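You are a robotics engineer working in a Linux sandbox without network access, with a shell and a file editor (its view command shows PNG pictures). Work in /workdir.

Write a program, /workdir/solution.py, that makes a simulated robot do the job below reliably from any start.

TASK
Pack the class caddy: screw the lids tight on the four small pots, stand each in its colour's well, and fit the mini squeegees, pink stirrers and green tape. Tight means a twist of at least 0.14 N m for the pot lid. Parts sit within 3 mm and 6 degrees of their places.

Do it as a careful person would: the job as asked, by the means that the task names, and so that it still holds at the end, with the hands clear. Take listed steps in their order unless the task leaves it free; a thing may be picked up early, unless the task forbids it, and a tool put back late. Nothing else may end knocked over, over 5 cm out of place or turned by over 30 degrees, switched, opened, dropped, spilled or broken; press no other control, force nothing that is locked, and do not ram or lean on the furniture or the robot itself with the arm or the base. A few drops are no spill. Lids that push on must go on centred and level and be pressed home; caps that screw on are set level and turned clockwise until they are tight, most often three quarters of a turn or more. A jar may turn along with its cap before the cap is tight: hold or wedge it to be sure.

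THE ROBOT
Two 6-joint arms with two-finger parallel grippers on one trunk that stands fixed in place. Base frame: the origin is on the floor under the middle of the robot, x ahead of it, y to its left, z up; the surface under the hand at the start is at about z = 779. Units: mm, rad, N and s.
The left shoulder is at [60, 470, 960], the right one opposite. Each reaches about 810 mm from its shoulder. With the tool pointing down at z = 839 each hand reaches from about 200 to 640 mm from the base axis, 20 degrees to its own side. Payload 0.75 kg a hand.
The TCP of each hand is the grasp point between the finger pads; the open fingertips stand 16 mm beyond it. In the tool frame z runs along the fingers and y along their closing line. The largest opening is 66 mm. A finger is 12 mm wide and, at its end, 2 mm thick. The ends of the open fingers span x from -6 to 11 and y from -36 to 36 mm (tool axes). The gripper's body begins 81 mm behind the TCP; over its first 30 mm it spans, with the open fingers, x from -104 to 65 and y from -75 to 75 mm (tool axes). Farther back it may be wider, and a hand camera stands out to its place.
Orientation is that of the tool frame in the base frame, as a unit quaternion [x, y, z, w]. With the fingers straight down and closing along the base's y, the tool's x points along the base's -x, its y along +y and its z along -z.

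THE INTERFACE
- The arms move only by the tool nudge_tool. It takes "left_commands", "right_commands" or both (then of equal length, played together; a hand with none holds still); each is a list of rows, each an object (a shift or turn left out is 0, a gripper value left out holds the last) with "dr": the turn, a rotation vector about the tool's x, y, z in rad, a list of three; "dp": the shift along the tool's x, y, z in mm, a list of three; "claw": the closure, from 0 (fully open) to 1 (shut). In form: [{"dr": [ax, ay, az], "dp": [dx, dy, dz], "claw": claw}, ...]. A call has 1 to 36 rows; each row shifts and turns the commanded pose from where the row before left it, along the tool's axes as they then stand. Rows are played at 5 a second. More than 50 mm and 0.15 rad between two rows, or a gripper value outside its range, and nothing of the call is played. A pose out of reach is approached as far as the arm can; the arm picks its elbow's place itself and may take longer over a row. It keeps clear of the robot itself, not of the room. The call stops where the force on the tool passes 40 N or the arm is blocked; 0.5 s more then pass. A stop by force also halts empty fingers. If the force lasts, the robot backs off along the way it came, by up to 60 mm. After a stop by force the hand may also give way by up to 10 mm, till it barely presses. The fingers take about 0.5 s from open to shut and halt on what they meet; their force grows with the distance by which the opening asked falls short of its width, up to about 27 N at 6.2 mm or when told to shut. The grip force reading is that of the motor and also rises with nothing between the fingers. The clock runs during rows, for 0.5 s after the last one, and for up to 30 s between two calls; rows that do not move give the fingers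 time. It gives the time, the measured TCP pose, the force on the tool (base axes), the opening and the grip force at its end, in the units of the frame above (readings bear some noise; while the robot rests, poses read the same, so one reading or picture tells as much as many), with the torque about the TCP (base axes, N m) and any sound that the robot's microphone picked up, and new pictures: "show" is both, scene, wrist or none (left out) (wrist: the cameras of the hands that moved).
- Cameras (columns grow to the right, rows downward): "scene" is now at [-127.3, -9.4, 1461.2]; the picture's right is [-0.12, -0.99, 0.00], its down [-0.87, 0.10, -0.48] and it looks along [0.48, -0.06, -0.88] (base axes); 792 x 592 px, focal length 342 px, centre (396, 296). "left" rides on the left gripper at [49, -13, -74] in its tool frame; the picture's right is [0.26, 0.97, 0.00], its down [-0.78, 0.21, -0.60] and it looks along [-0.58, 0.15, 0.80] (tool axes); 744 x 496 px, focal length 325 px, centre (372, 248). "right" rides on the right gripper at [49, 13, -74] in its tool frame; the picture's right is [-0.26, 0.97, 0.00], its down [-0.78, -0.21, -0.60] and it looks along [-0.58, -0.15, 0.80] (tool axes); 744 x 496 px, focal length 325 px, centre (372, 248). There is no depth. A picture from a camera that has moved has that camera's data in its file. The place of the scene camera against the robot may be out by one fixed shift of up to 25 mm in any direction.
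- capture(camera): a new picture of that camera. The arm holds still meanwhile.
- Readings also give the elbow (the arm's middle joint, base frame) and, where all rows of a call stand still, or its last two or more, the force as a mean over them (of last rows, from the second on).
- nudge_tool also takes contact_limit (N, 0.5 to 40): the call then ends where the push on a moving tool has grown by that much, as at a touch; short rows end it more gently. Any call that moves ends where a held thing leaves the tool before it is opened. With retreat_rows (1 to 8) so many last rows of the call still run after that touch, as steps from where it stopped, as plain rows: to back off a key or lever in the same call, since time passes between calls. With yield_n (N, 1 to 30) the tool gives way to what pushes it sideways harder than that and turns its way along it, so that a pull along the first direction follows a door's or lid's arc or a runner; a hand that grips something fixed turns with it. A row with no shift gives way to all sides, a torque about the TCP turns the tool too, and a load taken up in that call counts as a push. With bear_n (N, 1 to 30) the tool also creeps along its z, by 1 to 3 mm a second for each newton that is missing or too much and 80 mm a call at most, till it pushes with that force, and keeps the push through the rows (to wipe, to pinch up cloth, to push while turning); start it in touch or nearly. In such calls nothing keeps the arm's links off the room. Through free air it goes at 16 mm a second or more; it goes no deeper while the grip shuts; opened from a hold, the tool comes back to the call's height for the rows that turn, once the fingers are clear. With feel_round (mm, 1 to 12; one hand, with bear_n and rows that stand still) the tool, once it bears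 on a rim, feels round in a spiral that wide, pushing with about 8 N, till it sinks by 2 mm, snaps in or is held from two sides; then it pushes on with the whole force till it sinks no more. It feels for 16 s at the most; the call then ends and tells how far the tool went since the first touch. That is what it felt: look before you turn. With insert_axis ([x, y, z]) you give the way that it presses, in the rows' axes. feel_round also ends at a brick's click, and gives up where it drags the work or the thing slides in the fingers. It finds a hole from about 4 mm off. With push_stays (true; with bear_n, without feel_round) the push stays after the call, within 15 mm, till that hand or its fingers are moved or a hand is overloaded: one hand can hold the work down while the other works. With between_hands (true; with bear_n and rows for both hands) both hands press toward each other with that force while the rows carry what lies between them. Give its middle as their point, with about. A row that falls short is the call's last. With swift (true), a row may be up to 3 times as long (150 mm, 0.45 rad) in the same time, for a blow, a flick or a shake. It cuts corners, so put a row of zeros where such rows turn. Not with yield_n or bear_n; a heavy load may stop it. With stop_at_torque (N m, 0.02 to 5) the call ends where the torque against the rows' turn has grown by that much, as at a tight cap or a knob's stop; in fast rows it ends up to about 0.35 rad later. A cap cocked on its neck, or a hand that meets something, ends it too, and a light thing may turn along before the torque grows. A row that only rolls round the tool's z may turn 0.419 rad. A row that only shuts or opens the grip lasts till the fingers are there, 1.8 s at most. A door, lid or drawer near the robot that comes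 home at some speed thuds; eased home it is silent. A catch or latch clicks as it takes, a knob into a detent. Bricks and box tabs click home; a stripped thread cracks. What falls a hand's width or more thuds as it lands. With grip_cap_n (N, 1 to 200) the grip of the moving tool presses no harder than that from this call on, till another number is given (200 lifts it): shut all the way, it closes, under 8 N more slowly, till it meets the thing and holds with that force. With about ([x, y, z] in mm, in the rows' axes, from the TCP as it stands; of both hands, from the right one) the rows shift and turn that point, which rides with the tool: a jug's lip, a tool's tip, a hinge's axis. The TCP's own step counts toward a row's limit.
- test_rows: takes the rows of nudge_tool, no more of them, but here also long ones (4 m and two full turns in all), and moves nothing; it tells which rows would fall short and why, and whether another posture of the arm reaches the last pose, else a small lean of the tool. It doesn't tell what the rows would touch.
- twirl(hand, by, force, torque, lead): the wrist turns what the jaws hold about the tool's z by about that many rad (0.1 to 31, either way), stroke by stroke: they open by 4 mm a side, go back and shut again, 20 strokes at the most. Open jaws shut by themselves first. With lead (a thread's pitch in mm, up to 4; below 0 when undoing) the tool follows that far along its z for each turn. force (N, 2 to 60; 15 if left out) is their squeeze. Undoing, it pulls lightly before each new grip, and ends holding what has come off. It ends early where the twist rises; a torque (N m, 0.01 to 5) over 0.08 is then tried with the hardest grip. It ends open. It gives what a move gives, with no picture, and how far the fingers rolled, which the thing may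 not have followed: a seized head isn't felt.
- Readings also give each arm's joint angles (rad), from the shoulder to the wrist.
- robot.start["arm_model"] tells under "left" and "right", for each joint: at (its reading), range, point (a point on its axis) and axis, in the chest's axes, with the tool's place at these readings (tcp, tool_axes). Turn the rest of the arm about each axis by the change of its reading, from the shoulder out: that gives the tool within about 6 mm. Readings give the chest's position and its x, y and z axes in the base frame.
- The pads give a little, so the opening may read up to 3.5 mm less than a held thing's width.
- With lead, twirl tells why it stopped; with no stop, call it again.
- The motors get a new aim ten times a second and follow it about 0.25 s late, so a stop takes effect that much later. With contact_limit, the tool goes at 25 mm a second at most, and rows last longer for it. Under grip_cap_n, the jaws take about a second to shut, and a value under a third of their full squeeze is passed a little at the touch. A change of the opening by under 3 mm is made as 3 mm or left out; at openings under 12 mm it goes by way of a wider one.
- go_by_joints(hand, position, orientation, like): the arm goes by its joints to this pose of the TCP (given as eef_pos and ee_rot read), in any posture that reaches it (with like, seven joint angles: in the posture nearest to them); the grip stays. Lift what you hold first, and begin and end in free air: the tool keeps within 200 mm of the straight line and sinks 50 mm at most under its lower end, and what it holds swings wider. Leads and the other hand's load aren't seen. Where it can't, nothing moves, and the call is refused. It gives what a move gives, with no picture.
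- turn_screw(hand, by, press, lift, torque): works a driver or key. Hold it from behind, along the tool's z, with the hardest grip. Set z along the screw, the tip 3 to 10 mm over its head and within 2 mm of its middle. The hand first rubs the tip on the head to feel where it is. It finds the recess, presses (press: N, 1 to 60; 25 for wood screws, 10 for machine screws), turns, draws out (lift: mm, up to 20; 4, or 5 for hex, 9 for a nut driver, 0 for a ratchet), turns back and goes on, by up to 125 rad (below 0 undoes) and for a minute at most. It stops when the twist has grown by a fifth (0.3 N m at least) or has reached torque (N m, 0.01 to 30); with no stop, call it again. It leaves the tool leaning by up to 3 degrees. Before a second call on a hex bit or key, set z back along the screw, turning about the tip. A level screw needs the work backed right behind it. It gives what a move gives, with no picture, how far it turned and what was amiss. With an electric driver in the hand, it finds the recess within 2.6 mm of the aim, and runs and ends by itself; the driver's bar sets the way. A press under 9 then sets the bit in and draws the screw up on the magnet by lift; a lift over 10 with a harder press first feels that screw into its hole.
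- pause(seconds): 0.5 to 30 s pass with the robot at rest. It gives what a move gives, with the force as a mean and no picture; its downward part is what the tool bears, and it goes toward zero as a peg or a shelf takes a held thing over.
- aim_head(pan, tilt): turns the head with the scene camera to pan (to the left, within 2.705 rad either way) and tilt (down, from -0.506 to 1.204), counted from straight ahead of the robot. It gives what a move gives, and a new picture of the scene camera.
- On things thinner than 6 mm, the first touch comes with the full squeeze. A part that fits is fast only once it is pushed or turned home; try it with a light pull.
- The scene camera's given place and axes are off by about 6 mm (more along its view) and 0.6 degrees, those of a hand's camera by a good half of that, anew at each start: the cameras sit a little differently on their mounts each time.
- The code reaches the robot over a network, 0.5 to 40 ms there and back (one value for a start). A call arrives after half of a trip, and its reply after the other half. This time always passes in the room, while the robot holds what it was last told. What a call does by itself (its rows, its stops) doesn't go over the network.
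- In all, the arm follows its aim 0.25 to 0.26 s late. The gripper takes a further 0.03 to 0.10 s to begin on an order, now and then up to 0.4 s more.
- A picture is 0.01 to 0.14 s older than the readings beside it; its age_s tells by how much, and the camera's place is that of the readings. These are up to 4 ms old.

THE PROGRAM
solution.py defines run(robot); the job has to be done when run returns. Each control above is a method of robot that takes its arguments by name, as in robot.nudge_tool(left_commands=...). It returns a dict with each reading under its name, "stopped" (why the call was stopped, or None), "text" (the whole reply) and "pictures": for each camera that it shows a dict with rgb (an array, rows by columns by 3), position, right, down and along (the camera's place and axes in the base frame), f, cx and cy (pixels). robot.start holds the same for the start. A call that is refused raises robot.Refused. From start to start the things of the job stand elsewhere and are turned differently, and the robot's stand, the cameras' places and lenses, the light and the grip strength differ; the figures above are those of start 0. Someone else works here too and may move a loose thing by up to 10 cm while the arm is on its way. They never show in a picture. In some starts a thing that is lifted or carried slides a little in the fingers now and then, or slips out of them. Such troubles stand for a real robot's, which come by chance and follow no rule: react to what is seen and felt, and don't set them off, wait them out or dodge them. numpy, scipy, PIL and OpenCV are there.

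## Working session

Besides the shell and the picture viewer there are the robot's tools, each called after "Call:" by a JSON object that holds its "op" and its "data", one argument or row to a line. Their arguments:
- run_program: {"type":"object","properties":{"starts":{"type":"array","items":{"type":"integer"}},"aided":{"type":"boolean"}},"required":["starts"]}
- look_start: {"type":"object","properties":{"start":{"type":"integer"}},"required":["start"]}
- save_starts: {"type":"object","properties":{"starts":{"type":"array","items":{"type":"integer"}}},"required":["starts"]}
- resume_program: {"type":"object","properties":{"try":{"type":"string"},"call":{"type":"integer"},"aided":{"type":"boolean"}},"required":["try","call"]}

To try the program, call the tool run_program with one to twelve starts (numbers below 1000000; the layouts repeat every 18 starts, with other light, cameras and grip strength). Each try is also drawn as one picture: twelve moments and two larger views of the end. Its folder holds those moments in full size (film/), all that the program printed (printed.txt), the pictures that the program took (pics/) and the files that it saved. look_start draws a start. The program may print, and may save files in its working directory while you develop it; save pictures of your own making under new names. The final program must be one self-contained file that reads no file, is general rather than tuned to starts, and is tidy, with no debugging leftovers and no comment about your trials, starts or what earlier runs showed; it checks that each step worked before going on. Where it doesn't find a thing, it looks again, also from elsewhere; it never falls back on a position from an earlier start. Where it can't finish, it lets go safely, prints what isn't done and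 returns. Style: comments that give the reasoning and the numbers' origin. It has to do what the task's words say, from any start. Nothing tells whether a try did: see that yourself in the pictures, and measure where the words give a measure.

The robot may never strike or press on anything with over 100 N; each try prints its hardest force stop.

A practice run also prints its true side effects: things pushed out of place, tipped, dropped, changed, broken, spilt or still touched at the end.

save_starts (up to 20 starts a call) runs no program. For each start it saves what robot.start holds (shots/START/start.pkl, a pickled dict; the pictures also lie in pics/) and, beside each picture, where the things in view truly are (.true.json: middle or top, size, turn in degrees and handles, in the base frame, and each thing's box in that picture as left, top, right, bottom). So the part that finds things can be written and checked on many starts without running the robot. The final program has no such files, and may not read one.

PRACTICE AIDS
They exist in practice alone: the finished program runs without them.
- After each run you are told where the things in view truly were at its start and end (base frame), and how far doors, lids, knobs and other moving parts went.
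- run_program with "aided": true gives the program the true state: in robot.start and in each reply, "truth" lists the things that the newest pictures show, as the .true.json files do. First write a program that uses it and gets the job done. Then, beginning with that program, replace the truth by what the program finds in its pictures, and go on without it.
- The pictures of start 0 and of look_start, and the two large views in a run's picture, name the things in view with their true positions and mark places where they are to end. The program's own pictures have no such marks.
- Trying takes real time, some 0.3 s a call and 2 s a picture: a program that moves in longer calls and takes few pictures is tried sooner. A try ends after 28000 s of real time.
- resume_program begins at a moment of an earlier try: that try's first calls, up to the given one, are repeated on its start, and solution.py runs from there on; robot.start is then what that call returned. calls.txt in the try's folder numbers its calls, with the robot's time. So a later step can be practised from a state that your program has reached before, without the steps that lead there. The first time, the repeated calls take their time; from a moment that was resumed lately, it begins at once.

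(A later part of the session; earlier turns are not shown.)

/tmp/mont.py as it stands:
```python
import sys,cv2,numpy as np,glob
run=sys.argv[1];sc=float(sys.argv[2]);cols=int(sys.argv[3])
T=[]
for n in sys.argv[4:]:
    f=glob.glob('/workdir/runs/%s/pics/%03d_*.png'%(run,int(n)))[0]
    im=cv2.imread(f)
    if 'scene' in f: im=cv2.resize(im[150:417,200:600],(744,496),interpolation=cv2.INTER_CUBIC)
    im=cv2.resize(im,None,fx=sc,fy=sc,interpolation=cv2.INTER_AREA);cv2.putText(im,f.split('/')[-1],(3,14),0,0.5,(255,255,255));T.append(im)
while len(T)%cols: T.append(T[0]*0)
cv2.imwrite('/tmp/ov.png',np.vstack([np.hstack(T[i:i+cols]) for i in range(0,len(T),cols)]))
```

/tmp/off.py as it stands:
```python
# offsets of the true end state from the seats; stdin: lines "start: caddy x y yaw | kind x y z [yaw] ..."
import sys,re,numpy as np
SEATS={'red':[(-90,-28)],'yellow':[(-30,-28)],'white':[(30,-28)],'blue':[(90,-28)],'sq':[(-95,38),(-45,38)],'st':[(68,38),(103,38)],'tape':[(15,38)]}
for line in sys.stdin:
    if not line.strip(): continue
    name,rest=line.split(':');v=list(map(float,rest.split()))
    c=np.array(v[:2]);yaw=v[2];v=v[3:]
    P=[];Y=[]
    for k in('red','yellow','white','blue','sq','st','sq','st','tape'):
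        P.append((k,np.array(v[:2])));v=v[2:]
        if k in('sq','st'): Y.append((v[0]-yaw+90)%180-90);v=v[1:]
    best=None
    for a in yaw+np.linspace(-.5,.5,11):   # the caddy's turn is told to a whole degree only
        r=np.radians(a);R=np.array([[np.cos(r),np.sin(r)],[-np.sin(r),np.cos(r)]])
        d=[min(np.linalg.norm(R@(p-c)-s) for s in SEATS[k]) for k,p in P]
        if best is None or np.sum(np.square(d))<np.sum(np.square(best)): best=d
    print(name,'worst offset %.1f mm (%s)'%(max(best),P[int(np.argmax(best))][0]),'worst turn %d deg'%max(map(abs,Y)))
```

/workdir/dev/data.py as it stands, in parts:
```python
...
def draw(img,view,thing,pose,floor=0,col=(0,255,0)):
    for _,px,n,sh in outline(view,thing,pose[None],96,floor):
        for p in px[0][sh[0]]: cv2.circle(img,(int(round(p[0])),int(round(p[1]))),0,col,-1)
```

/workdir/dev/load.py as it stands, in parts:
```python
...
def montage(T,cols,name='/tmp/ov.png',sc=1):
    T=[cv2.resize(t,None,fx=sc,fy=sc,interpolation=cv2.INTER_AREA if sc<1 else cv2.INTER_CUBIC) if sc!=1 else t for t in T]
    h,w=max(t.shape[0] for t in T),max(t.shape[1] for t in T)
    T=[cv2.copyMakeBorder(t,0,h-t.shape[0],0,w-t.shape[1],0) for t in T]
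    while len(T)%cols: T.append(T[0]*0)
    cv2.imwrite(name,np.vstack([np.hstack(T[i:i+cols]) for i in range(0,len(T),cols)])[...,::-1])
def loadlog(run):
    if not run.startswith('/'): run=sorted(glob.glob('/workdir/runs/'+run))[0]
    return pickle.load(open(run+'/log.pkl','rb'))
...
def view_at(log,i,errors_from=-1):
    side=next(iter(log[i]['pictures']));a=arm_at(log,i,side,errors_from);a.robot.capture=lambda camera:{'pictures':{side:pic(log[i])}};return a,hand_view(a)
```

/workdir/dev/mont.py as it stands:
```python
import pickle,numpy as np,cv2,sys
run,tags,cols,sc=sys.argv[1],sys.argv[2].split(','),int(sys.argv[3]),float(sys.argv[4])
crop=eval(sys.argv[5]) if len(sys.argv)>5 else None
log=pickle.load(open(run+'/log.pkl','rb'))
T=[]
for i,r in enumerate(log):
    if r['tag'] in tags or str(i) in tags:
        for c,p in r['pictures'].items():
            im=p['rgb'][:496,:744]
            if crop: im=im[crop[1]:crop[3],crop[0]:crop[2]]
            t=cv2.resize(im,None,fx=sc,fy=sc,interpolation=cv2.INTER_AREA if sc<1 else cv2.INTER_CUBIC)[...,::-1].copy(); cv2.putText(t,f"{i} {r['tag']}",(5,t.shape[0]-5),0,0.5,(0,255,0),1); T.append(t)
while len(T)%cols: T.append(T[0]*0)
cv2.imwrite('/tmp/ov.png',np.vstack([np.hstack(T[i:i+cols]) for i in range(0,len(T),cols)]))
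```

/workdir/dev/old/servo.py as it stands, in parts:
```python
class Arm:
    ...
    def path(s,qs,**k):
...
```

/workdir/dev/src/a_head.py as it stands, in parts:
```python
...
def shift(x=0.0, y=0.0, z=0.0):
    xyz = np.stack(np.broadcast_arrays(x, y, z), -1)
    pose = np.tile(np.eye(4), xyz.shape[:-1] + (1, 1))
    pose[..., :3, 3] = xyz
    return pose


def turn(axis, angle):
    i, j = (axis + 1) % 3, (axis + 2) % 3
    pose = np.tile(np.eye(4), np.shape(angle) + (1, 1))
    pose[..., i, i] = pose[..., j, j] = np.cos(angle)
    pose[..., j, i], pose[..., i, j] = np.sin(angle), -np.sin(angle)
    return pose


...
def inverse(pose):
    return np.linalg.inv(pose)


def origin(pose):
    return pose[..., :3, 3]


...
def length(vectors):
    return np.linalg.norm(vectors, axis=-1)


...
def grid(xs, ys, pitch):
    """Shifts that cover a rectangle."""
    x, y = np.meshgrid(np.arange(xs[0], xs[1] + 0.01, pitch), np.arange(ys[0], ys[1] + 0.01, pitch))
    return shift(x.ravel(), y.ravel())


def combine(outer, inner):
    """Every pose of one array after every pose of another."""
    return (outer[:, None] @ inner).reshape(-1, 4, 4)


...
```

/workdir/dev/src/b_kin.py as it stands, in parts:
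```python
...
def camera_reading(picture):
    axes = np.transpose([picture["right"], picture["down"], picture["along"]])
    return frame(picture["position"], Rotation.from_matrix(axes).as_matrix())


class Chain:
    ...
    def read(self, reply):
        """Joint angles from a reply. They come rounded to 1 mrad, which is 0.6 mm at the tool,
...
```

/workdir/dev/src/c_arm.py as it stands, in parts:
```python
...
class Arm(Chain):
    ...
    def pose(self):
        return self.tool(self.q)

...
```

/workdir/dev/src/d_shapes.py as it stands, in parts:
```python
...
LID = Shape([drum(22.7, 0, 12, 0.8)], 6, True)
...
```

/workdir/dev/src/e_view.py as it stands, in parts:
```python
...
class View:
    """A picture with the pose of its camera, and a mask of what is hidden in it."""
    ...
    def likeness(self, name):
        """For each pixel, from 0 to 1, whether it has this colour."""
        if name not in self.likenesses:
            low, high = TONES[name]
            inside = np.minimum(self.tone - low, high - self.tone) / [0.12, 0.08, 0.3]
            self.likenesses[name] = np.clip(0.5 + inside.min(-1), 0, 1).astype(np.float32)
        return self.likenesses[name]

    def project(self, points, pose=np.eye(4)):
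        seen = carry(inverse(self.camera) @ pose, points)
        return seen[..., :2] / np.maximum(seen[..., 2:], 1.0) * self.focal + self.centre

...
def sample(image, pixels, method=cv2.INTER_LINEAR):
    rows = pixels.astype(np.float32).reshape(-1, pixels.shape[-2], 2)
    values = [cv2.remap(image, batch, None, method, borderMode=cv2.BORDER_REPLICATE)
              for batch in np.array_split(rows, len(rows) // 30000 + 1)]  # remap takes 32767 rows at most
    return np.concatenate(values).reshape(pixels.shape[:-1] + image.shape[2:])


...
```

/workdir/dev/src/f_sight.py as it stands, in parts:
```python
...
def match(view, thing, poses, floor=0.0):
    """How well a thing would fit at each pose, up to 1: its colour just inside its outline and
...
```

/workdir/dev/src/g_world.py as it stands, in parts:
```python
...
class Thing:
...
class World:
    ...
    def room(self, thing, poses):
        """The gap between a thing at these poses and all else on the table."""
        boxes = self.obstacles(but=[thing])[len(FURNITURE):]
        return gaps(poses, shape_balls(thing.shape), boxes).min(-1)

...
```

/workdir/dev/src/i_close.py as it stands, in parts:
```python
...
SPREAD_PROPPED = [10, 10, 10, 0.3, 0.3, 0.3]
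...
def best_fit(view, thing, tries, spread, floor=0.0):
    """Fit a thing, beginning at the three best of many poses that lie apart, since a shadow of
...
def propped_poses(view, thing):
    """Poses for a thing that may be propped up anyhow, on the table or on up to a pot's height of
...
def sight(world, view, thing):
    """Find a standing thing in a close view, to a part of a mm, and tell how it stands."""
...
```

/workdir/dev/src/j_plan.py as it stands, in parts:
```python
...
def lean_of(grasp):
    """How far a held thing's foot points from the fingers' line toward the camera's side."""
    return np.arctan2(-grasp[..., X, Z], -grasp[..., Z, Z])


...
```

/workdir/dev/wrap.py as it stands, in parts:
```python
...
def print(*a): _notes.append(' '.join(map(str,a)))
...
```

```bash
cd /workdir; python3 /tmp/off.py <<'E'
319: 483 -39 -92 458 51 456 -9 454 -69 453 -127 525 55 -92 517 -144 87 522 4 -92 518 -109 87 521 -56
324: 438 44 -97 422 136 414 77 406 17 400 -42 487 133 -96 465 -62 83 481 84 82 467 -28 -97 474 24
325: 465 -65 -90 437 25 438 -35 438 -95 438 -154 502 30 -90 502 -133 -90 503 -20 90 503 -167 -91 504 -80
326: 523 22 -85 487 109 493 49 499 -10 503 -70 551 121 -85 570 -77 -84 557 71 -85 567 -41 -84 563 10
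327: 517 -109 -92 492 -18 490 -77 488 -138 487 -198 557 -15 -91 552 -177 -93 557 -66 -92 550 -213 -92 554 -126
328: 533 -70 -101 523 25 512 -35 501 -94 490 -153 588 17 -101 552 -177 79 579 -33 -101 558 -143 -101 568 -92
329: 426 34 -86 392 121 395 61 399 2 404 -58 458 130 -86 471 -66 94 460 81 -86 468 -32 -86 464 21
330: 522 42 -85 487 129 492 70 496 10 501 -50 553 140 -85 568 -57 -86 556 90 -85 566 -22 -85 560 30
331: 547 -30 -86 513 57 516 -2 521 -61 525 -121 578 67 -86 592 -130 -88 581 17 -86 588 -96 -86 585 -43
332: 556 -27 -85 521 59 526 -1 531 -60 536 -119 586 70 -85 602 -127 -85 590 20 -85 599 -92 -84 595 -41
337: 485 -37 -92 460 53 458 -7 456 -66 455 -126 527 56 -92 520 -141 -92 525 7 -91 521 -107 88 522 -54
E
ls runs/055_start333/pics | grep png | sort -n | awk -F_ '$1>250 && $1<420' | tr '\n' ' '; echo;  ls runs/055_start333/pics | grep png | sort -n | tail -22 | tr '\n' ' '
```

```text
319 worst offset 1.5 mm (blue) worst turn 1 deg
324 worst offset 1.7 mm (st) worst turn 1 deg
325 worst offset 1.3 mm (blue) worst turn 1 deg
326 worst offset 1.2 mm (sq) worst turn 1 deg
327 worst offset 1.4 mm (st) worst turn 1 deg
328 worst offset 1.8 mm (red) worst turn 0 deg
329 worst offset 1.5 mm (yellow) worst turn 0 deg
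330 worst offset 1.1 mm (tape) worst turn 1 deg
331 worst offset 1.6 mm (st) worst turn 2 deg
332 worst offset 2.1 mm (tape) worst turn 1 deg
337 worst offset 1.1 mm (sq) worst turn 1 deg
251_right.png 261_left.png 270_left.png 290_left.png 309_left.png 317_scene.png 320_left.png 330_left.png 340_right.png 349_right.png 360_right.png 376_scene.png 378_right.png 381_right.png 384_right.png 393_scene.png 395_right.png 400_right.png 410_scene.png 412_right.png 414_right.png 417_left.png 419_left.png 
731_right.png 735_right.png 740_right.png 742_scene.png 745_right.png 753_right.png 757_right.png 761_right.png 764_scene.png 766_left.png 769_right.png 778_scene.png 781_right.png 791_right.png 793_scene.png 795_left.png 798_right.png 800_scene.png 805_scene.png 810_scene.png 815_scene.png 820_scene.png 
```

View /workdir/runs/055_start333/film.png

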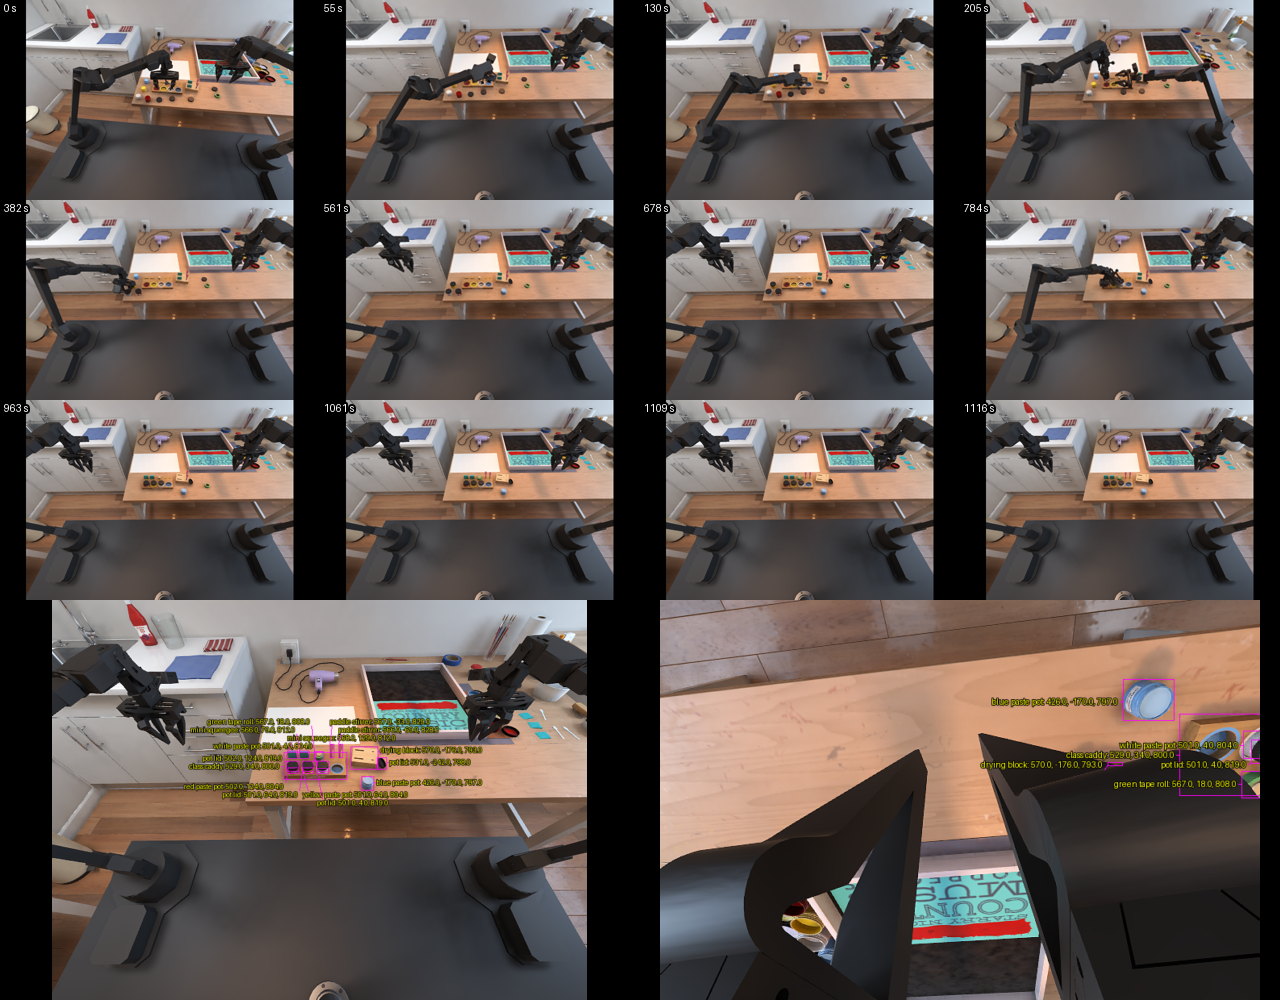

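```bash
cd /workdir; python3 /tmp/mont.py 055_start333 0.8 2 360 378 381 384 395 400 412 414; sed -n '335,400p' runs/055_start333/calls.txt | awk '{printf "%s:%s:%s ",$1,$2,substr($4,1,3)}'
```

```text
335:499.4:nud 336:500.2:go_ 337:503.7:nud 338:504.7:aim 339:510.1:nud 340:510.1:cap 341:512.5:nud 342:514.4:nud 343:514.4:cap 344:516.4:nud 345:517.3:nud 346:517.3:cap 347:518.8:nud 348:519.5:go_ 349:520.2:nud 350:521.0:nud 351:521.9:nud 352:523.4:nud 353:524.1:go_ 354:528.2:nud 355:529.2:aim 356:535.8:nud 357:535.9:cap 358:538.3:nud 359:539.0:nud 360:546.8:nud 361:549.1:nud 362:549.1:cap 363:550.2:nud 364:550.9:go_ 365:551.6:nud 366:552.3:nud 367:553.2:nud 368:554.7:nud 369:555.4:go_ 370:561.0:nud 371:562.0:aim 372:568.0:nud 373:568.1:cap 374:570.8:nud 375:570.8:cap 376:576.2:nud 377:579.9:nud 378:579.9:cap 379:582.0:nud 380:582.0:cap 381:584.1:nud 382:584.1:cap 383:588.8:nud 384:595.1:nud 385:595.1:cap 386:599.6:nud 387:599.6:cap 388:601.5:nud 389:603.0:nud 390:604.3:nud 391:604.3:cap 392:605.8:nud 393:606.8:nud 394:606.8:cap 395:608.5:nud 396:609.4:nud 397:609.4:cap 398:611.4:nud 399:613.3:nud 400:613.3:cap 
```

View /tmp/ov.png

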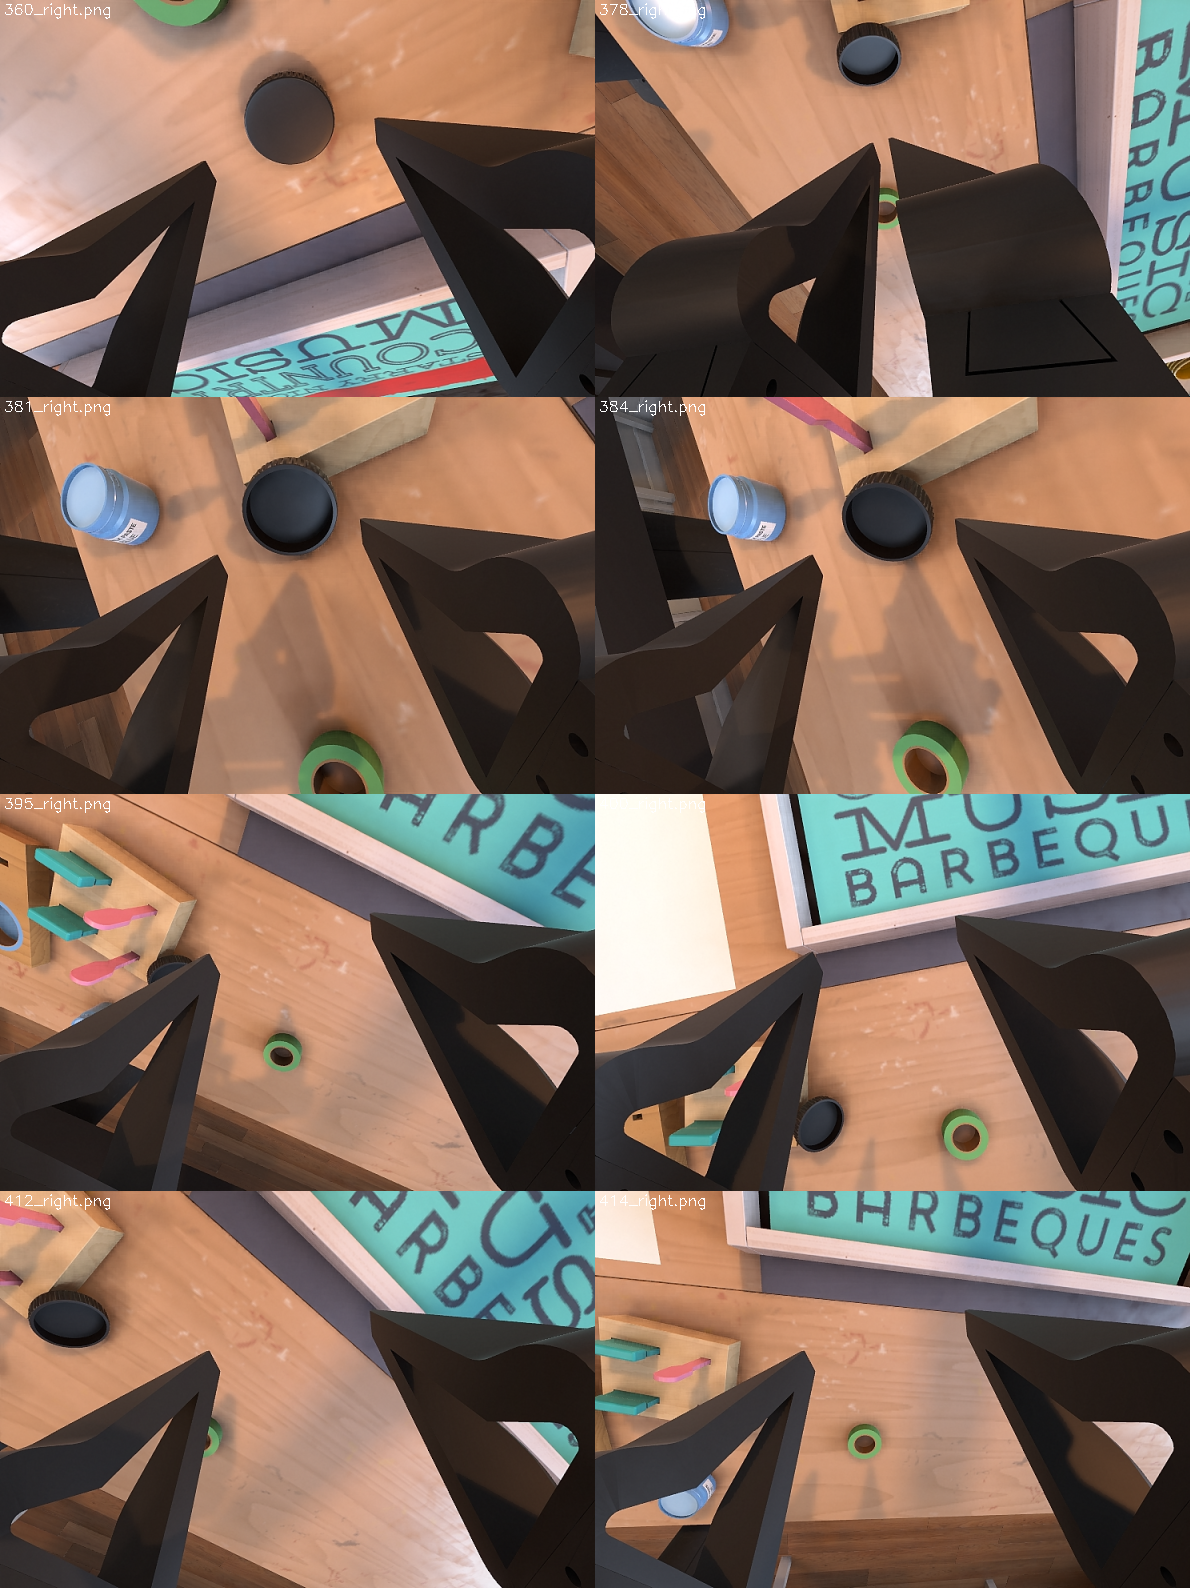

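```bash
cd /workdir; cat dev/drops.py; cat dev/data.py; ls runs/*/log.pkl 2>/dev/null | wc -l; df -h /workdir | tail -1; grep -l "left the tool" runs/*/notes.txt runs/*/printed.txt 2>/dev/null | wc -l; ls -d runs/0[3-5]*_start* | wc -l; grep -h "left the tool" runs/0[3-5]*/notes.txt runs/0[3-5]*/printed.txt | grep -v '!!' | sed -E 's/: stopped.*//; s/(red|yellow|white|blue) //; s/ at .*//' | sort | uniq -c; ls dev/exp | tr '\n' ' '
```

```text
import re
exec(open('/workdir/dev/data.py').read())
key={'lid':'pot lid','squeegee':'mini sq','stirrer':'paddle','tape':'green tape'}
for run in sorted(sum([glob.glob('/workdir/runs/'+g) for g in sys.argv[1:]],[])):
    L=loadlog(run);print('==',run[14:]);prev='';last=None;n=0
    for l in open(run+'/notes.txt'):
        l=l.rstrip();m=re.match(r'\[(\d+) \d+\] DROP (.*) \[(.*)\]',l);out=None
        if 'held thing left' in l and '!!' in l: out='  REAL slip '+l[5:16]
        if m:
            i=int(m[1]);p=np.array(m[3].split(),float);r=next((x for x in L[i:] if x['name']=='aim_head'),L[-1])
            ts=[t for t in r['truth'] if key.get(m[2],m[2].split()[0]+' paste') in t['name']];t=min(ts,key=lambda t:length(np.array(t['centre'][:2])-p[:2])) if ts else None
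            out='%d DROP %s from %s %s -> %s'%(i,m[2],p.astype(int),L[i]['stack'][-6:-4],t and (np.array(t['centre']).astype(int),t['tilt']))
        elif 'SETBACK' in l and 'dropped' not in prev: out='     '+l.split()[0]+' '+prev.split(': ')[-1][:60]+' '+re.sub("[' ]",'',l.split('SETBACK')[1])[:40]
        if out:
            k=re.sub(r'\[\d+','',out)
            if k==last: n+=1
            else:
                if n: print('          x',n+1)
                print(out.replace('array','').replace("'",''));n=0
            last=k
        prev=l
exec(open('/workdir/dev/load.py').read())
RUNS=['016_start0','017_start1','017_start2','017_start3','017_start8']+['020_start%d'%i for i in range(104,111)]
def true_things(T):
    out=[]
    for t in T:
        n=t['name']
        k=('lid',LID) if 'pot lid' in n else (n.split()[0],OPEN_POT) if 'paste pot' in n else ('squeegee',SQUEEGEE) if 'mini squeegee' in n else ('stirrer',STIRRER) if 'paddle' in n else ('tape',TAPE) if 'green tape' in n else None
        if k: out.append((k[0],k[1],shift(t['centre'][0],t['centre'][1],t['foot_top_z'][0]+k[1].grip_height)@turn(Z,np.radians(t['yaw']))))
    return out
def true_caddy(T):
    c=[t for t in T if 'caddy' in t['name']][0];return shift(*c['centre'][:2],801)@turn(Z,np.radians(c['yaw']))
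def head_entry(L): return next(r for r in L if r['name']=='aim_head')
def mk(k,sh): return Thing('pot',sh,k) if k in COLOURS else Thing(k,sh)
def draw(img,view,thing,pose,floor=0,col=(0,255,0)):
    for _,px,n,sh in outline(view,thing,pose[None],96,floor):
        for p in px[0][sh[0]]: cv2.circle(img,(int(round(p[0])),int(round(p[1]))),0,col,-1)
142
/dev/vda        252G   24G   58G  29% /
17
152
      2 backing off
      5 fit a pot
      1 fit a squeegee
      2 fit a stirrer
      6 shut the pot for packing
      2 tighten a lid on the pot
      2 x
aim.py band.py collect.py drop.py keep.py lean.py limit.py one.py pin.py pivot.py strip.py 
```

```bash
cd /workdir; cat dev/exp/drop.py; cat dev/load.py; python3 dev/drops.py '03*' '04*' '05[013]*' 2>/dev/null | grep -E "DROP" | sed -E 's/^[0-9]+ DROP //; s/ from .*-> / /' | sed -E 's/(red|yellow|white|blue) //' | awk '{t=$NF; gsub(/\)/,"",t); b=(t=="None")?"None":(t+0<20?"upright":(t+0<70?"propped":(t+0<110?"side":"inverted"))); print $1,b}' | sort | uniq -c
```

```text
_play=Arm.play
RNG=None;P_DROP=0.02
def play(self,rows):
    global RNG
    if RNG is None: RNG=np.random.default_rng(int(self.robot.start['left_eef_pos'][0]*10))
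    st=[f.name for f in traceback.extract_stack()]
    carrying=self.load is not None and self.holds(self.load.shape) and ('travel' in st or 'pick' in st and 'slide' in st)
    if carrying and rows and 'dp' in rows[0] and RNG.random()<P_DROP*min(len(rows)+1,8):
        k=int(RNG.integers(len(rows)));rows=[dict(r) for r in rows[:k+1]][-36:] if k<36 else [dict(rows[0])]
        rows[-1]['claw']=max(0,1-(self.width+10)/OPEN);name=self.load.name
        _play(self,rows);_play(self,[{'claw':1.0}]);self.aim_from_here()
        say('DROP',name,origin(self.pose).round());raise Setback('dropped')
    _play(self,rows)
Arm.play=play
import glob,pickle,sys,time,json,os
for _f in sorted(glob.glob(''+os.environ.get('SRC','/workdir/dev/src')+'/*.py')): exec(compile(open(_f).read(),_f,'exec'))
np.set_printoptions(precision=2,suppress=True,linewidth=200)
def montage(T,cols,name='/tmp/ov.png',sc=1):
    T=[cv2.resize(t,None,fx=sc,fy=sc,interpolation=cv2.INTER_AREA if sc<1 else cv2.INTER_CUBIC) if sc!=1 else t for t in T]
    h,w=max(t.shape[0] for t in T),max(t.shape[1] for t in T)
    T=[cv2.copyMakeBorder(t,0,h-t.shape[0],0,w-t.shape[1],0) for t in T]
    while len(T)%cols: T.append(T[0]*0)
    cv2.imwrite(name,np.vstack([np.hstack(T[i:i+cols]) for i in range(0,len(T),cols)])[...,::-1])
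def loadlog(run):
    if not run.startswith('/'): run=sorted(glob.glob('/workdir/runs/'+run))[0]
    return pickle.load(open(run+'/log.pkl','rb'))
def pic(r,c=None):
    p=dict(r['pictures'][c or next(iter(r['pictures']))]);p['rgb']=cv2.imdecode(p['jpg'],1);return p
class FakeRobot:
    def __init__(s,start): s.start=start
def arm_at(log,i,side,errors_from=-1):
    a=Arm(FakeRobot(log[0]),side);j=i
    while 'left_eef_pos' not in log[j]: j-=1
    a.take_in(log[j]);a.set_errors(log[errors_from]['arms'][side]['errors']);return a

def view_at(log,i,errors_from=-1):
    side=next(iter(log[i]['pictures']));a=arm_at(log,i,side,errors_from);a.robot.capture=lambda camera:{'pictures':{side:pic(log[i])}};return a,hand_view(a)
      1 lid None
     14 lid inverted
      2 lid propped
      2 lid side
     15 lid upright
      1 pot inverted
      1 pot propped
      7 pot side
     25 pot upright
     10 squeegee side
      5 squeegee upright
      2 stirrer side
     18 stirrer upright
      2 tape inverted
      1 tape propped
      1 tape side
     12 tape upright
```

```bash
cd /workdir; python3 dev/drops.py '03*' '04*' '05[013]*' 2>/dev/null > /tmp/drops.txt; awk '/^==/{r=$2} /DROP lid|DROP .*pot.*(1[1-8][0-9])(\.[0-9])?\)$/{print r,$0}' /tmp/drops.txt | cut -c1-150; python3 - <<'E'
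exec(open('/workdir/dev/data.py').read())
L=loadlog('053_start307');print([ (t['name'],t['tilt']) for t in L[0]['truth']]);print([t for t in L[0]['truth'] if 'lid' in t['name']][0])
E
```

```text
037_start20 236 DROP lid from [404 298 861] [set_lid, travel] -> (([362, 315, 785]), 180)
037_start20 254 DROP lid from [ 373 -201  832] [put_down, travel] -> (([ 372, -207,  785]), 0)
037_start20 276 DROP lid from [400 305 848] [set_lid, travel] -> (([400, 303, 785]), 180)
037_start20 308 DROP lid from [406 301 862] [set_lid, travel] -> (([437, 271, 821]), 180)
037_start20 404 DROP lid from [504 217 861] [set_lid, travel] -> (([517, 214, 802]), 90)
037_start20 474 DROP lid from [529 294 854] [set_lid, travel] -> (([535, 289, 785]), 0)
037_start22 80 DROP lid from [ 344 -224  844] [set_lid, travel] -> (([ 356, -223,  801]), 61)
037_start22 159 DROP lid from [503 179 860] [set_lid, travel] -> (([509, 168, 802]), 60)
037_start22 254 DROP lid from [440 205 865] [set_lid, travel] -> (([450, 200, 785]), 180)
037_start22 293 DROP lid from [428  50 870] [put_down, travel] -> (([427,  57, 785]), 0)
037_start22 328 DROP lid from [517 163 865] [set_lid, travel] -> (([530, 144, 821]), 180)
037_start22 397 DROP lid from [ 307 -220  833] [put_down, travel] -> (([ 320, -235,  785]), 180)
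037_start22 488 DROP lid from [ 370  400 1066] [park, travel] -> None
037_start3 216 DROP lid from [505 126 845] [set_lid, travel] -> (([506, 125, 816]), 0)
037_start3 235 DROP lid from [384 -45 820] [put_down, travel] -> (([386, -80, 785]), 0)
037_start3 272 DROP lid from [476 123 923] [set_lid, travel] -> (([460, 105, 785]), 180)
037_start3 320 DROP lid from [419 118 997] [look_down_on, travel] -> (([460, 105, 785]), 180)
037_start8 103 DROP lid from [411 184 841] [set_lid, travel] -> (([408, 183, 816]), 0)
037_start8 152 DROP lid from [ 382  391 1078] [look_down_on, travel] -> (([408, 183, 816]), 0)
037_start8 256 DROP lid from [442 -21 825] [put_down, travel] -> (([457, -50, 785]), 0)
042_start1 83 DROP lid from [ 372  387 1070] [park, travel] -> (([350, 288,   6]), 0)
042_start1 141 DROP lid from [381 152 864] [set_lid, travel] -> (([411, 214, 785]), 180)
042_start11 141 DROP lid from [374 128 873] [set_lid, travel] -> (([381, 121, 785]), 0)
042_start14 338 DROP lid from [491 132 861] [set_lid, travel] -> (([499, 129, 802]), 94)
042_start2 147 DROP lid from [582 303 839] [set_lid, travel] -> (([583, 301, 816]), 0)
042_start3 131 DROP yellow pot from [379 126 877] [put_down, travel] -> (([366,  95, 797]), 180)
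042_start3 266 DROP lid from [374 131 841] [set_lid, travel] -> (([380,  48, 812]), 0)
042_start3 382 DROP lid from [380 123 845] [set_lid, travel] -> (([384, 181, 785]), 180)
042_start3 457 DROP lid from [368 161 867] [set_lid, travel] -> (([365, 160, 785]), 180)
042_start3 524 DROP lid from [457 138 843] [set_lid, travel] -> (([452, 136, 821]), 180)
042_start7 155 DROP lid from [ 508 -343  931] [put_down, travel] -> (([ 508, -322,  785]), 180)
042_start7 442 DROP lid from [531 163 842] [set_lid, travel] -> (([328, 176, 812]), 0)
042_start7 563 DROP lid from [529 165 859] [set_lid, travel] -> (([328, 176, 812]), 0)
042_start8 171 DROP lid from [434  11 874] [put_down, travel] -> (([432,  -5, 785]), 0)
042_start8 212 DROP lid from [370 244 871] [set_lid, travel] -> (([322, 242,   6]), 180)
[('class caddy', 0), ('red paste pot', 0), ('yellow paste pot', 0), ('white paste pot', 0), ('blue paste pot', 0), ('mini squeegee', 0), ('paddle stirrer', 0), ('mini squeegee', 0), ('paddle stirrer', 0), ('green tape roll', 2), ('pot lid', 0), ('pot lid', 0), ('pot lid', 0), ('pot lid', 0), ('drying block', 0)]
{'name': 'pot lid', 'centre': [315.0, 6.0, 785.0], 'size': [46.0, 46.0, 12.0], 'yaw': 123.0, 'tilt': 0, 'foot_top_z': [779.0, 791.0]}
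```

```bash
cd /workdir; cat > /tmp/hollow_data.py <<'E'
exec(open('/workdir/dev/data.py').read())
out=[]
for run in sorted(sum([glob.glob('/workdir/runs/'+g) for g in sys.argv[2:]],[])):
    if not os.path.exists(run+'/log.pkl'): continue
    L=loadlog(run);n=0
    for i,r in enumerate(L[:-1]):
        if r['name']!='capture' or r['stack'][-2:]!=['set_lid','hand_view'] or 'truth' not in r: continue
        held=[t for t in L[i+1]['world']['things'] if t[0]=='lid' and t[4] is not None]
        if not held: continue
        a,v=view_at(L,i,i);pose=a.pose@held[0][4]
        ts=[t for t in r['truth'] if 'pot lid' in t['name'] and length(np.array(t['centre'])-origin(pose))<15]
        if not ts: continue
        out.append(dict(run=run[14:],i=i,tilt=ts[0]['tilt'],rgb=v.rgb,f=v.focal,c=v.centre+.5,camera=v.camera,hidden=v.hidden,pose=pose,lean=lean_of(held[0][4])))
pickle.dump(out,open(sys.argv[1],'wb'));print(len(out),'inverted',sum(o['tilt']>120 for o in out),'runs with inverted',sorted({o['run'] for o in out if o['tilt']>120}))
E
time python3 /tmp/hollow_data.py /tmp/hol.pkl '037*' '04*' '051*' '053*'
cat > /tmp/hollow_see.py <<'E'
exec(open('/workdir/dev/data.py').read())
D=pickle.load(open('/tmp/hol.pkl','rb'));T=[]
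inv=[o for o in D if o['tilt']>120];up=[o for o in D if o['tilt']<60]
for o in inv[::max(1,len(inv)//6)][:6]+up[::len(up)//6][:6]:
    v=View(dict(rgb=o['rgb'],f=o['f'],cx=o['c'][0],cy=o['c'][1]),o['camera'])
    c=v.project(np.zeros((1,3)),o['pose'])[0].astype(int);im=np.clip(o['rgb'].astype(float)*2,0,255).astype(np.uint8)
    im=cv2.copyMakeBorder(im,100,100,100,100,0)[c[1]:c[1]+200,c[0]:c[0]+200];T.append(im)
montage(T,6)
E
python3 /tmp/hollow_see.py
```

```text
293 inverted 40 runs with inverted ['037_start20', '037_start22', '042_start1', '042_start3', '042_start7']
real	0m19.603s
user	0m16.504s
sys	0m1.233s
```

View /tmp/ov.png

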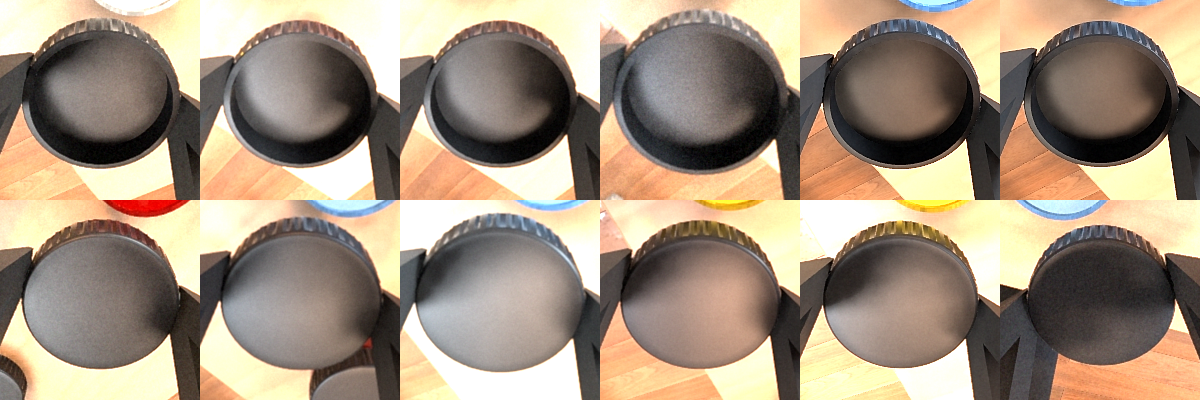

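```bash
cd /workdir; cat > /tmp/hollow_try.py <<'E'
exec(open('/workdir/dev/data.py').read())
D=pickle.load(open(sys.argv[1],'rb'))
def hollowness(view,pose):
    away=pose@turn(Z,np.arctan2(*-origin(inverse(pose)@view.camera)[[Y,X]])+np.linspace(-0.6,0.6,15))
    radii=np.arange(4,22.1,0.5)
    pts=np.c_[radii,0*radii,6+0*radii]
    return radii,np.median(np.log(sample(view.colour,view.project(pts,away)).mean(-1)+12),0)
R=[]
for o in D:
    v=View(dict(rgb=o['rgb'],f=o['f'],cx=o['c'][0],cy=o['c'][1]),o['camera'])
    r,p=hollowness(v,o['pose']);R.append(p)
R=np.array(R);inv=np.array([o['tilt']>120 for o in D]);up=np.array([o['tilt']<60 for o in D])
print(r[::2]);print('inv',R[inv].mean(0)[::2]);print('up ',R[up].mean(0)[::2])
at=lambda x:R[:,np.argmin(abs(r-x))]
for name,f in {'floor-wall':at(8)-at(18),'rim-wall':at(21.5)-at(18),'mean':(at(8)+at(21.5))/2-at(18),'min':np.minimum(at(8),at(21.5))-at(18),'mean21':(at(8)+at(21))/2-at(18)}.items():
    print(name,'inverted min %.2f med %.2f'%(f[inv].min(),np.median(f[inv])),'| upright max',np.sort(f[up])[-4:],'med %.2f'%np.median(f[up]))
print('lean',np.percentile([o['lean'] for o in D],[0,5,95,100]),'dark',np.exp(at(8).min())-12)
E
python3 /tmp/hollow_try.py /tmp/hol.pkl
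```

```text
[ 4.  5.  6.  7.  8.  9. 10. 11. 12. 13. 14. 15. 16. 17. 18. 19. 20. 21. 22.]
inv [4.3  4.29 4.27 4.22 4.13 3.96 3.7  3.26 2.91 2.76 2.75 2.78 2.81 2.84 2.86 2.86 3.57 4.16 4.6 ]
up  [4.37 4.37 4.37 4.37 4.37 4.37 4.37 4.36 4.36 4.35 4.35 4.34 4.33 4.33 4.32 4.28 4.23 4.16 4.58]
floor-wall inverted min 0.78 med 1.32 | upright max [0.13 0.13 0.13 0.14] med 0.08
rim-wall inverted min 0.21 med 1.35 | upright max [0.08 0.1  0.1  0.14] med -0.12
mean inverted min 0.83 med 1.33 | upright max [0.06 0.07 0.09 0.1 ] med -0.03
min inverted min 0.21 med 1.29 | upright max [0.05 0.06 0.07 0.07] med -0.13
mean21 inverted min 0.81 med 1.32 | upright max [-0.    0.    0.01  0.01] med -0.04
lean [-0.22 -0.03 -0.    0.11] dark 31.17207
```

```bash
cd /workdir; cat > /tmp/prop.py <<'E'
# the close looks at the propped lid of 055_start333, with the camera set right by the true place
exec(open('/workdir/dev/data.py').read())
def say(*a): print(*a)
true=np.array([531,-242,798.]);T=[]
for n in (378,381,384,400,412):
    f=glob.glob('/workdir/runs/055_start333/pics/%s_*.png'%n)[0];j=json.load(open(f[:-4]+'.json'));j['rgb']=cv2.imread(f)[...,::-1].copy()
    v=View(j,camera_reading(j));t=Thing('lid',LID);t.pose=shift(*true);t.tumbled=True
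    fit=best_fit(v,t,propped_poses(v,t),SPREAD_PROPPED)
    print(n,'free fit',fit and (round(fit.support,2),origin(fit.pose),fit.pose[:3,Z]))
    if fit:
        im=v.rgb.copy();draw(im,v,t,fit.pose);c=v.project(np.zeros((1,3)),fit.pose)[0].astype(int)
        T.append(cv2.copyMakeBorder(im,100,100,100,100,0)[c[1]:c[1]+200,c[0]:c[0]+200])
        v.camera=shift(*(true-origin(fit.pose)))@v.camera
        w=World([]);w.caddy=shift(529,34,801)@turn(Z,-np.pi/2);w.block=shift(570,-176,808)@turn(Z,np.radians(-100))
        t=w.lids[0];t.pose=shift(*true);t.tumbled=True
        try: sight(w,v,t);print('    room',w.room(t,t.pose))
        except Setback as e: print('   ',e)
montage(T,5)
E
python3 /tmp/prop.py; ls runs/055_start333/pics | grep png | sort -n | awk -F_ '$1>398 && $1<460' | tr '\n' ' '
```

```text
378 free fit (np.float64(0.77), array([ 534.24, -234.84,  798.76]), array([-0.05, -0.7 ,  0.72]))
  tumbled lid [(np.float64(0.41), array([ 530., -242.,  785.]), np.float64(0.0)), (np.float64(0.62), array([ 531., -242.,  796.]), np.float64(0.75))]
    room 0.5472122833883901
381 free fit (np.float64(0.5), array([ 532.9 , -245.  ,  804.97]), array([ 0.19, -0.07,  0.98]))
  tumbled lid [(np.float64(0.49), array([ 528., -233.,  786.]), np.float64(0.0)), (np.float64(0.49), array([ 528., -235.,  788.]), np.float64(0.09))]
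    room -11.534150702905364
384 free fit (np.float64(0.46), array([ 541.76, -242.42,  810.  ]), array([0.4 , 0.37, 0.84]))
  tumbled lid [(np.float64(0.35), array([ 527., -245.,  795.]), np.float64(0.95))]
    the lid is not where it was seen
400 free fit (np.float64(0.58), array([ 536.02, -244.46,  804.03]), array([0.67, 0.28, 0.69]))
  tumbled lid [(np.float64(0.44), array([ 525., -237.,  785.]), np.float64(0.0)), (np.float64(0.4), array([ 532., -243.,  800.]), np.float64(0.81))]
    room -7.900318869879101
412 free fit (np.float64(0.54), array([ 552.13, -253.64,  820.91]), array([0.53, 0.38, 0.76]))
  tumbled lid [(np.float64(0.4), array([ 535., -245.,  804.]), np.float64(0.81))]
    room 1.00391469690787
400_right.png 410_scene.png 412_right.png 414_right.png 417_left.png 419_left.png 421_left.png 425_right.png 427_right.png 431_right.png 434_right.png 437_right.png 440_right.png 443_right.png 453_scene.png 455_right.png 457_right.png 
```

```bash
cd /workdir; cat > /tmp/prop2.py <<'E'
exec(open('/workdir/dev/data.py').read())
def say(*a): print(*a)
true=np.array([531,-242,798.]);T=[];U=[];W=[]
TP=shift(*true)@turn(Z,np.radians(-10))@turn(X,0.80)
for n in (378,381,384,400,412):
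    f=glob.glob('/workdir/runs/055_start333/pics/%s_*.png'%n)[0];j=json.load(open(f[:-4]+'.json'));j['rgb']=cv2.imread(f)[...,::-1].copy()
    v=View(j,camera_reading(j));t=Thing('lid',LID);t.pose=shift(*true);t.tumbled=True
    fit=best_fit(v,t,propped_poses(v,t),SPREAD_PROPPED)
    tr=best_fit(v,t,combine(grid((-24,24),(-24,24),2),shift(z=np.arange(-15,16,5.)))@TP,[10,10,10,.1,.1,.1])
    print(n,'free',round(fit.support,2),'match',match(v,t,fit.pose[None]),'| near truth',tr and (round(tr.support,2),origin(tr.pose),tr.pose[:3,Z],match(v,t,tr.pose[None])))
    c=v.project(np.zeros((1,3)),fit.pose)[0].astype(int);crop=lambda im:cv2.copyMakeBorder(im,90,90,90,90,0)[c[1]:c[1]+180,c[0]:c[0]+180]
    im=v.rgb.copy();draw(im,v,t,fit.pose);T.append(crop(im))
    im=v.rgb.copy()
    if tr: draw(im,v,t,tr.pose)
    U.append(crop(im));W.append(crop(np.repeat((v.likeness('lid')*255).astype(np.uint8)[...,None],3,2)))
montage(T+U+W,5,sc=1.4)
E
python3 /tmp/prop2.py
```

```text
378 free 0.77 match [0.66] | near truth (np.float64(0.8), array([ 534.13, -234.79,  796.82]), array([-0.05, -0.68,  0.73]), array([0.67]))
381 free 0.5 match [0.74] | near truth (np.float64(0.62), array([ 529.72, -238.25,  794.14]), array([-0.03, -0.65,  0.76]), array([0.39]))
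384 free 0.46 match [0.65] | near truth (np.float64(0.84), array([ 532.56, -239.62,  797.8 ]), array([-0.15, -0.68,  0.71]), array([0.47]))
400 free 0.58 match [0.27] | near truth (np.float64(0.64), array([ 533.99, -244.12,  801.06]), array([-0.12, -0.69,  0.71]), array([0.29]))
412 free 0.54 match [0.58] | near truth (np.float64(0.72), array([ 533.93, -243.26,  796.27]), array([-0.12, -0.69,  0.72]), array([0.41]))
```

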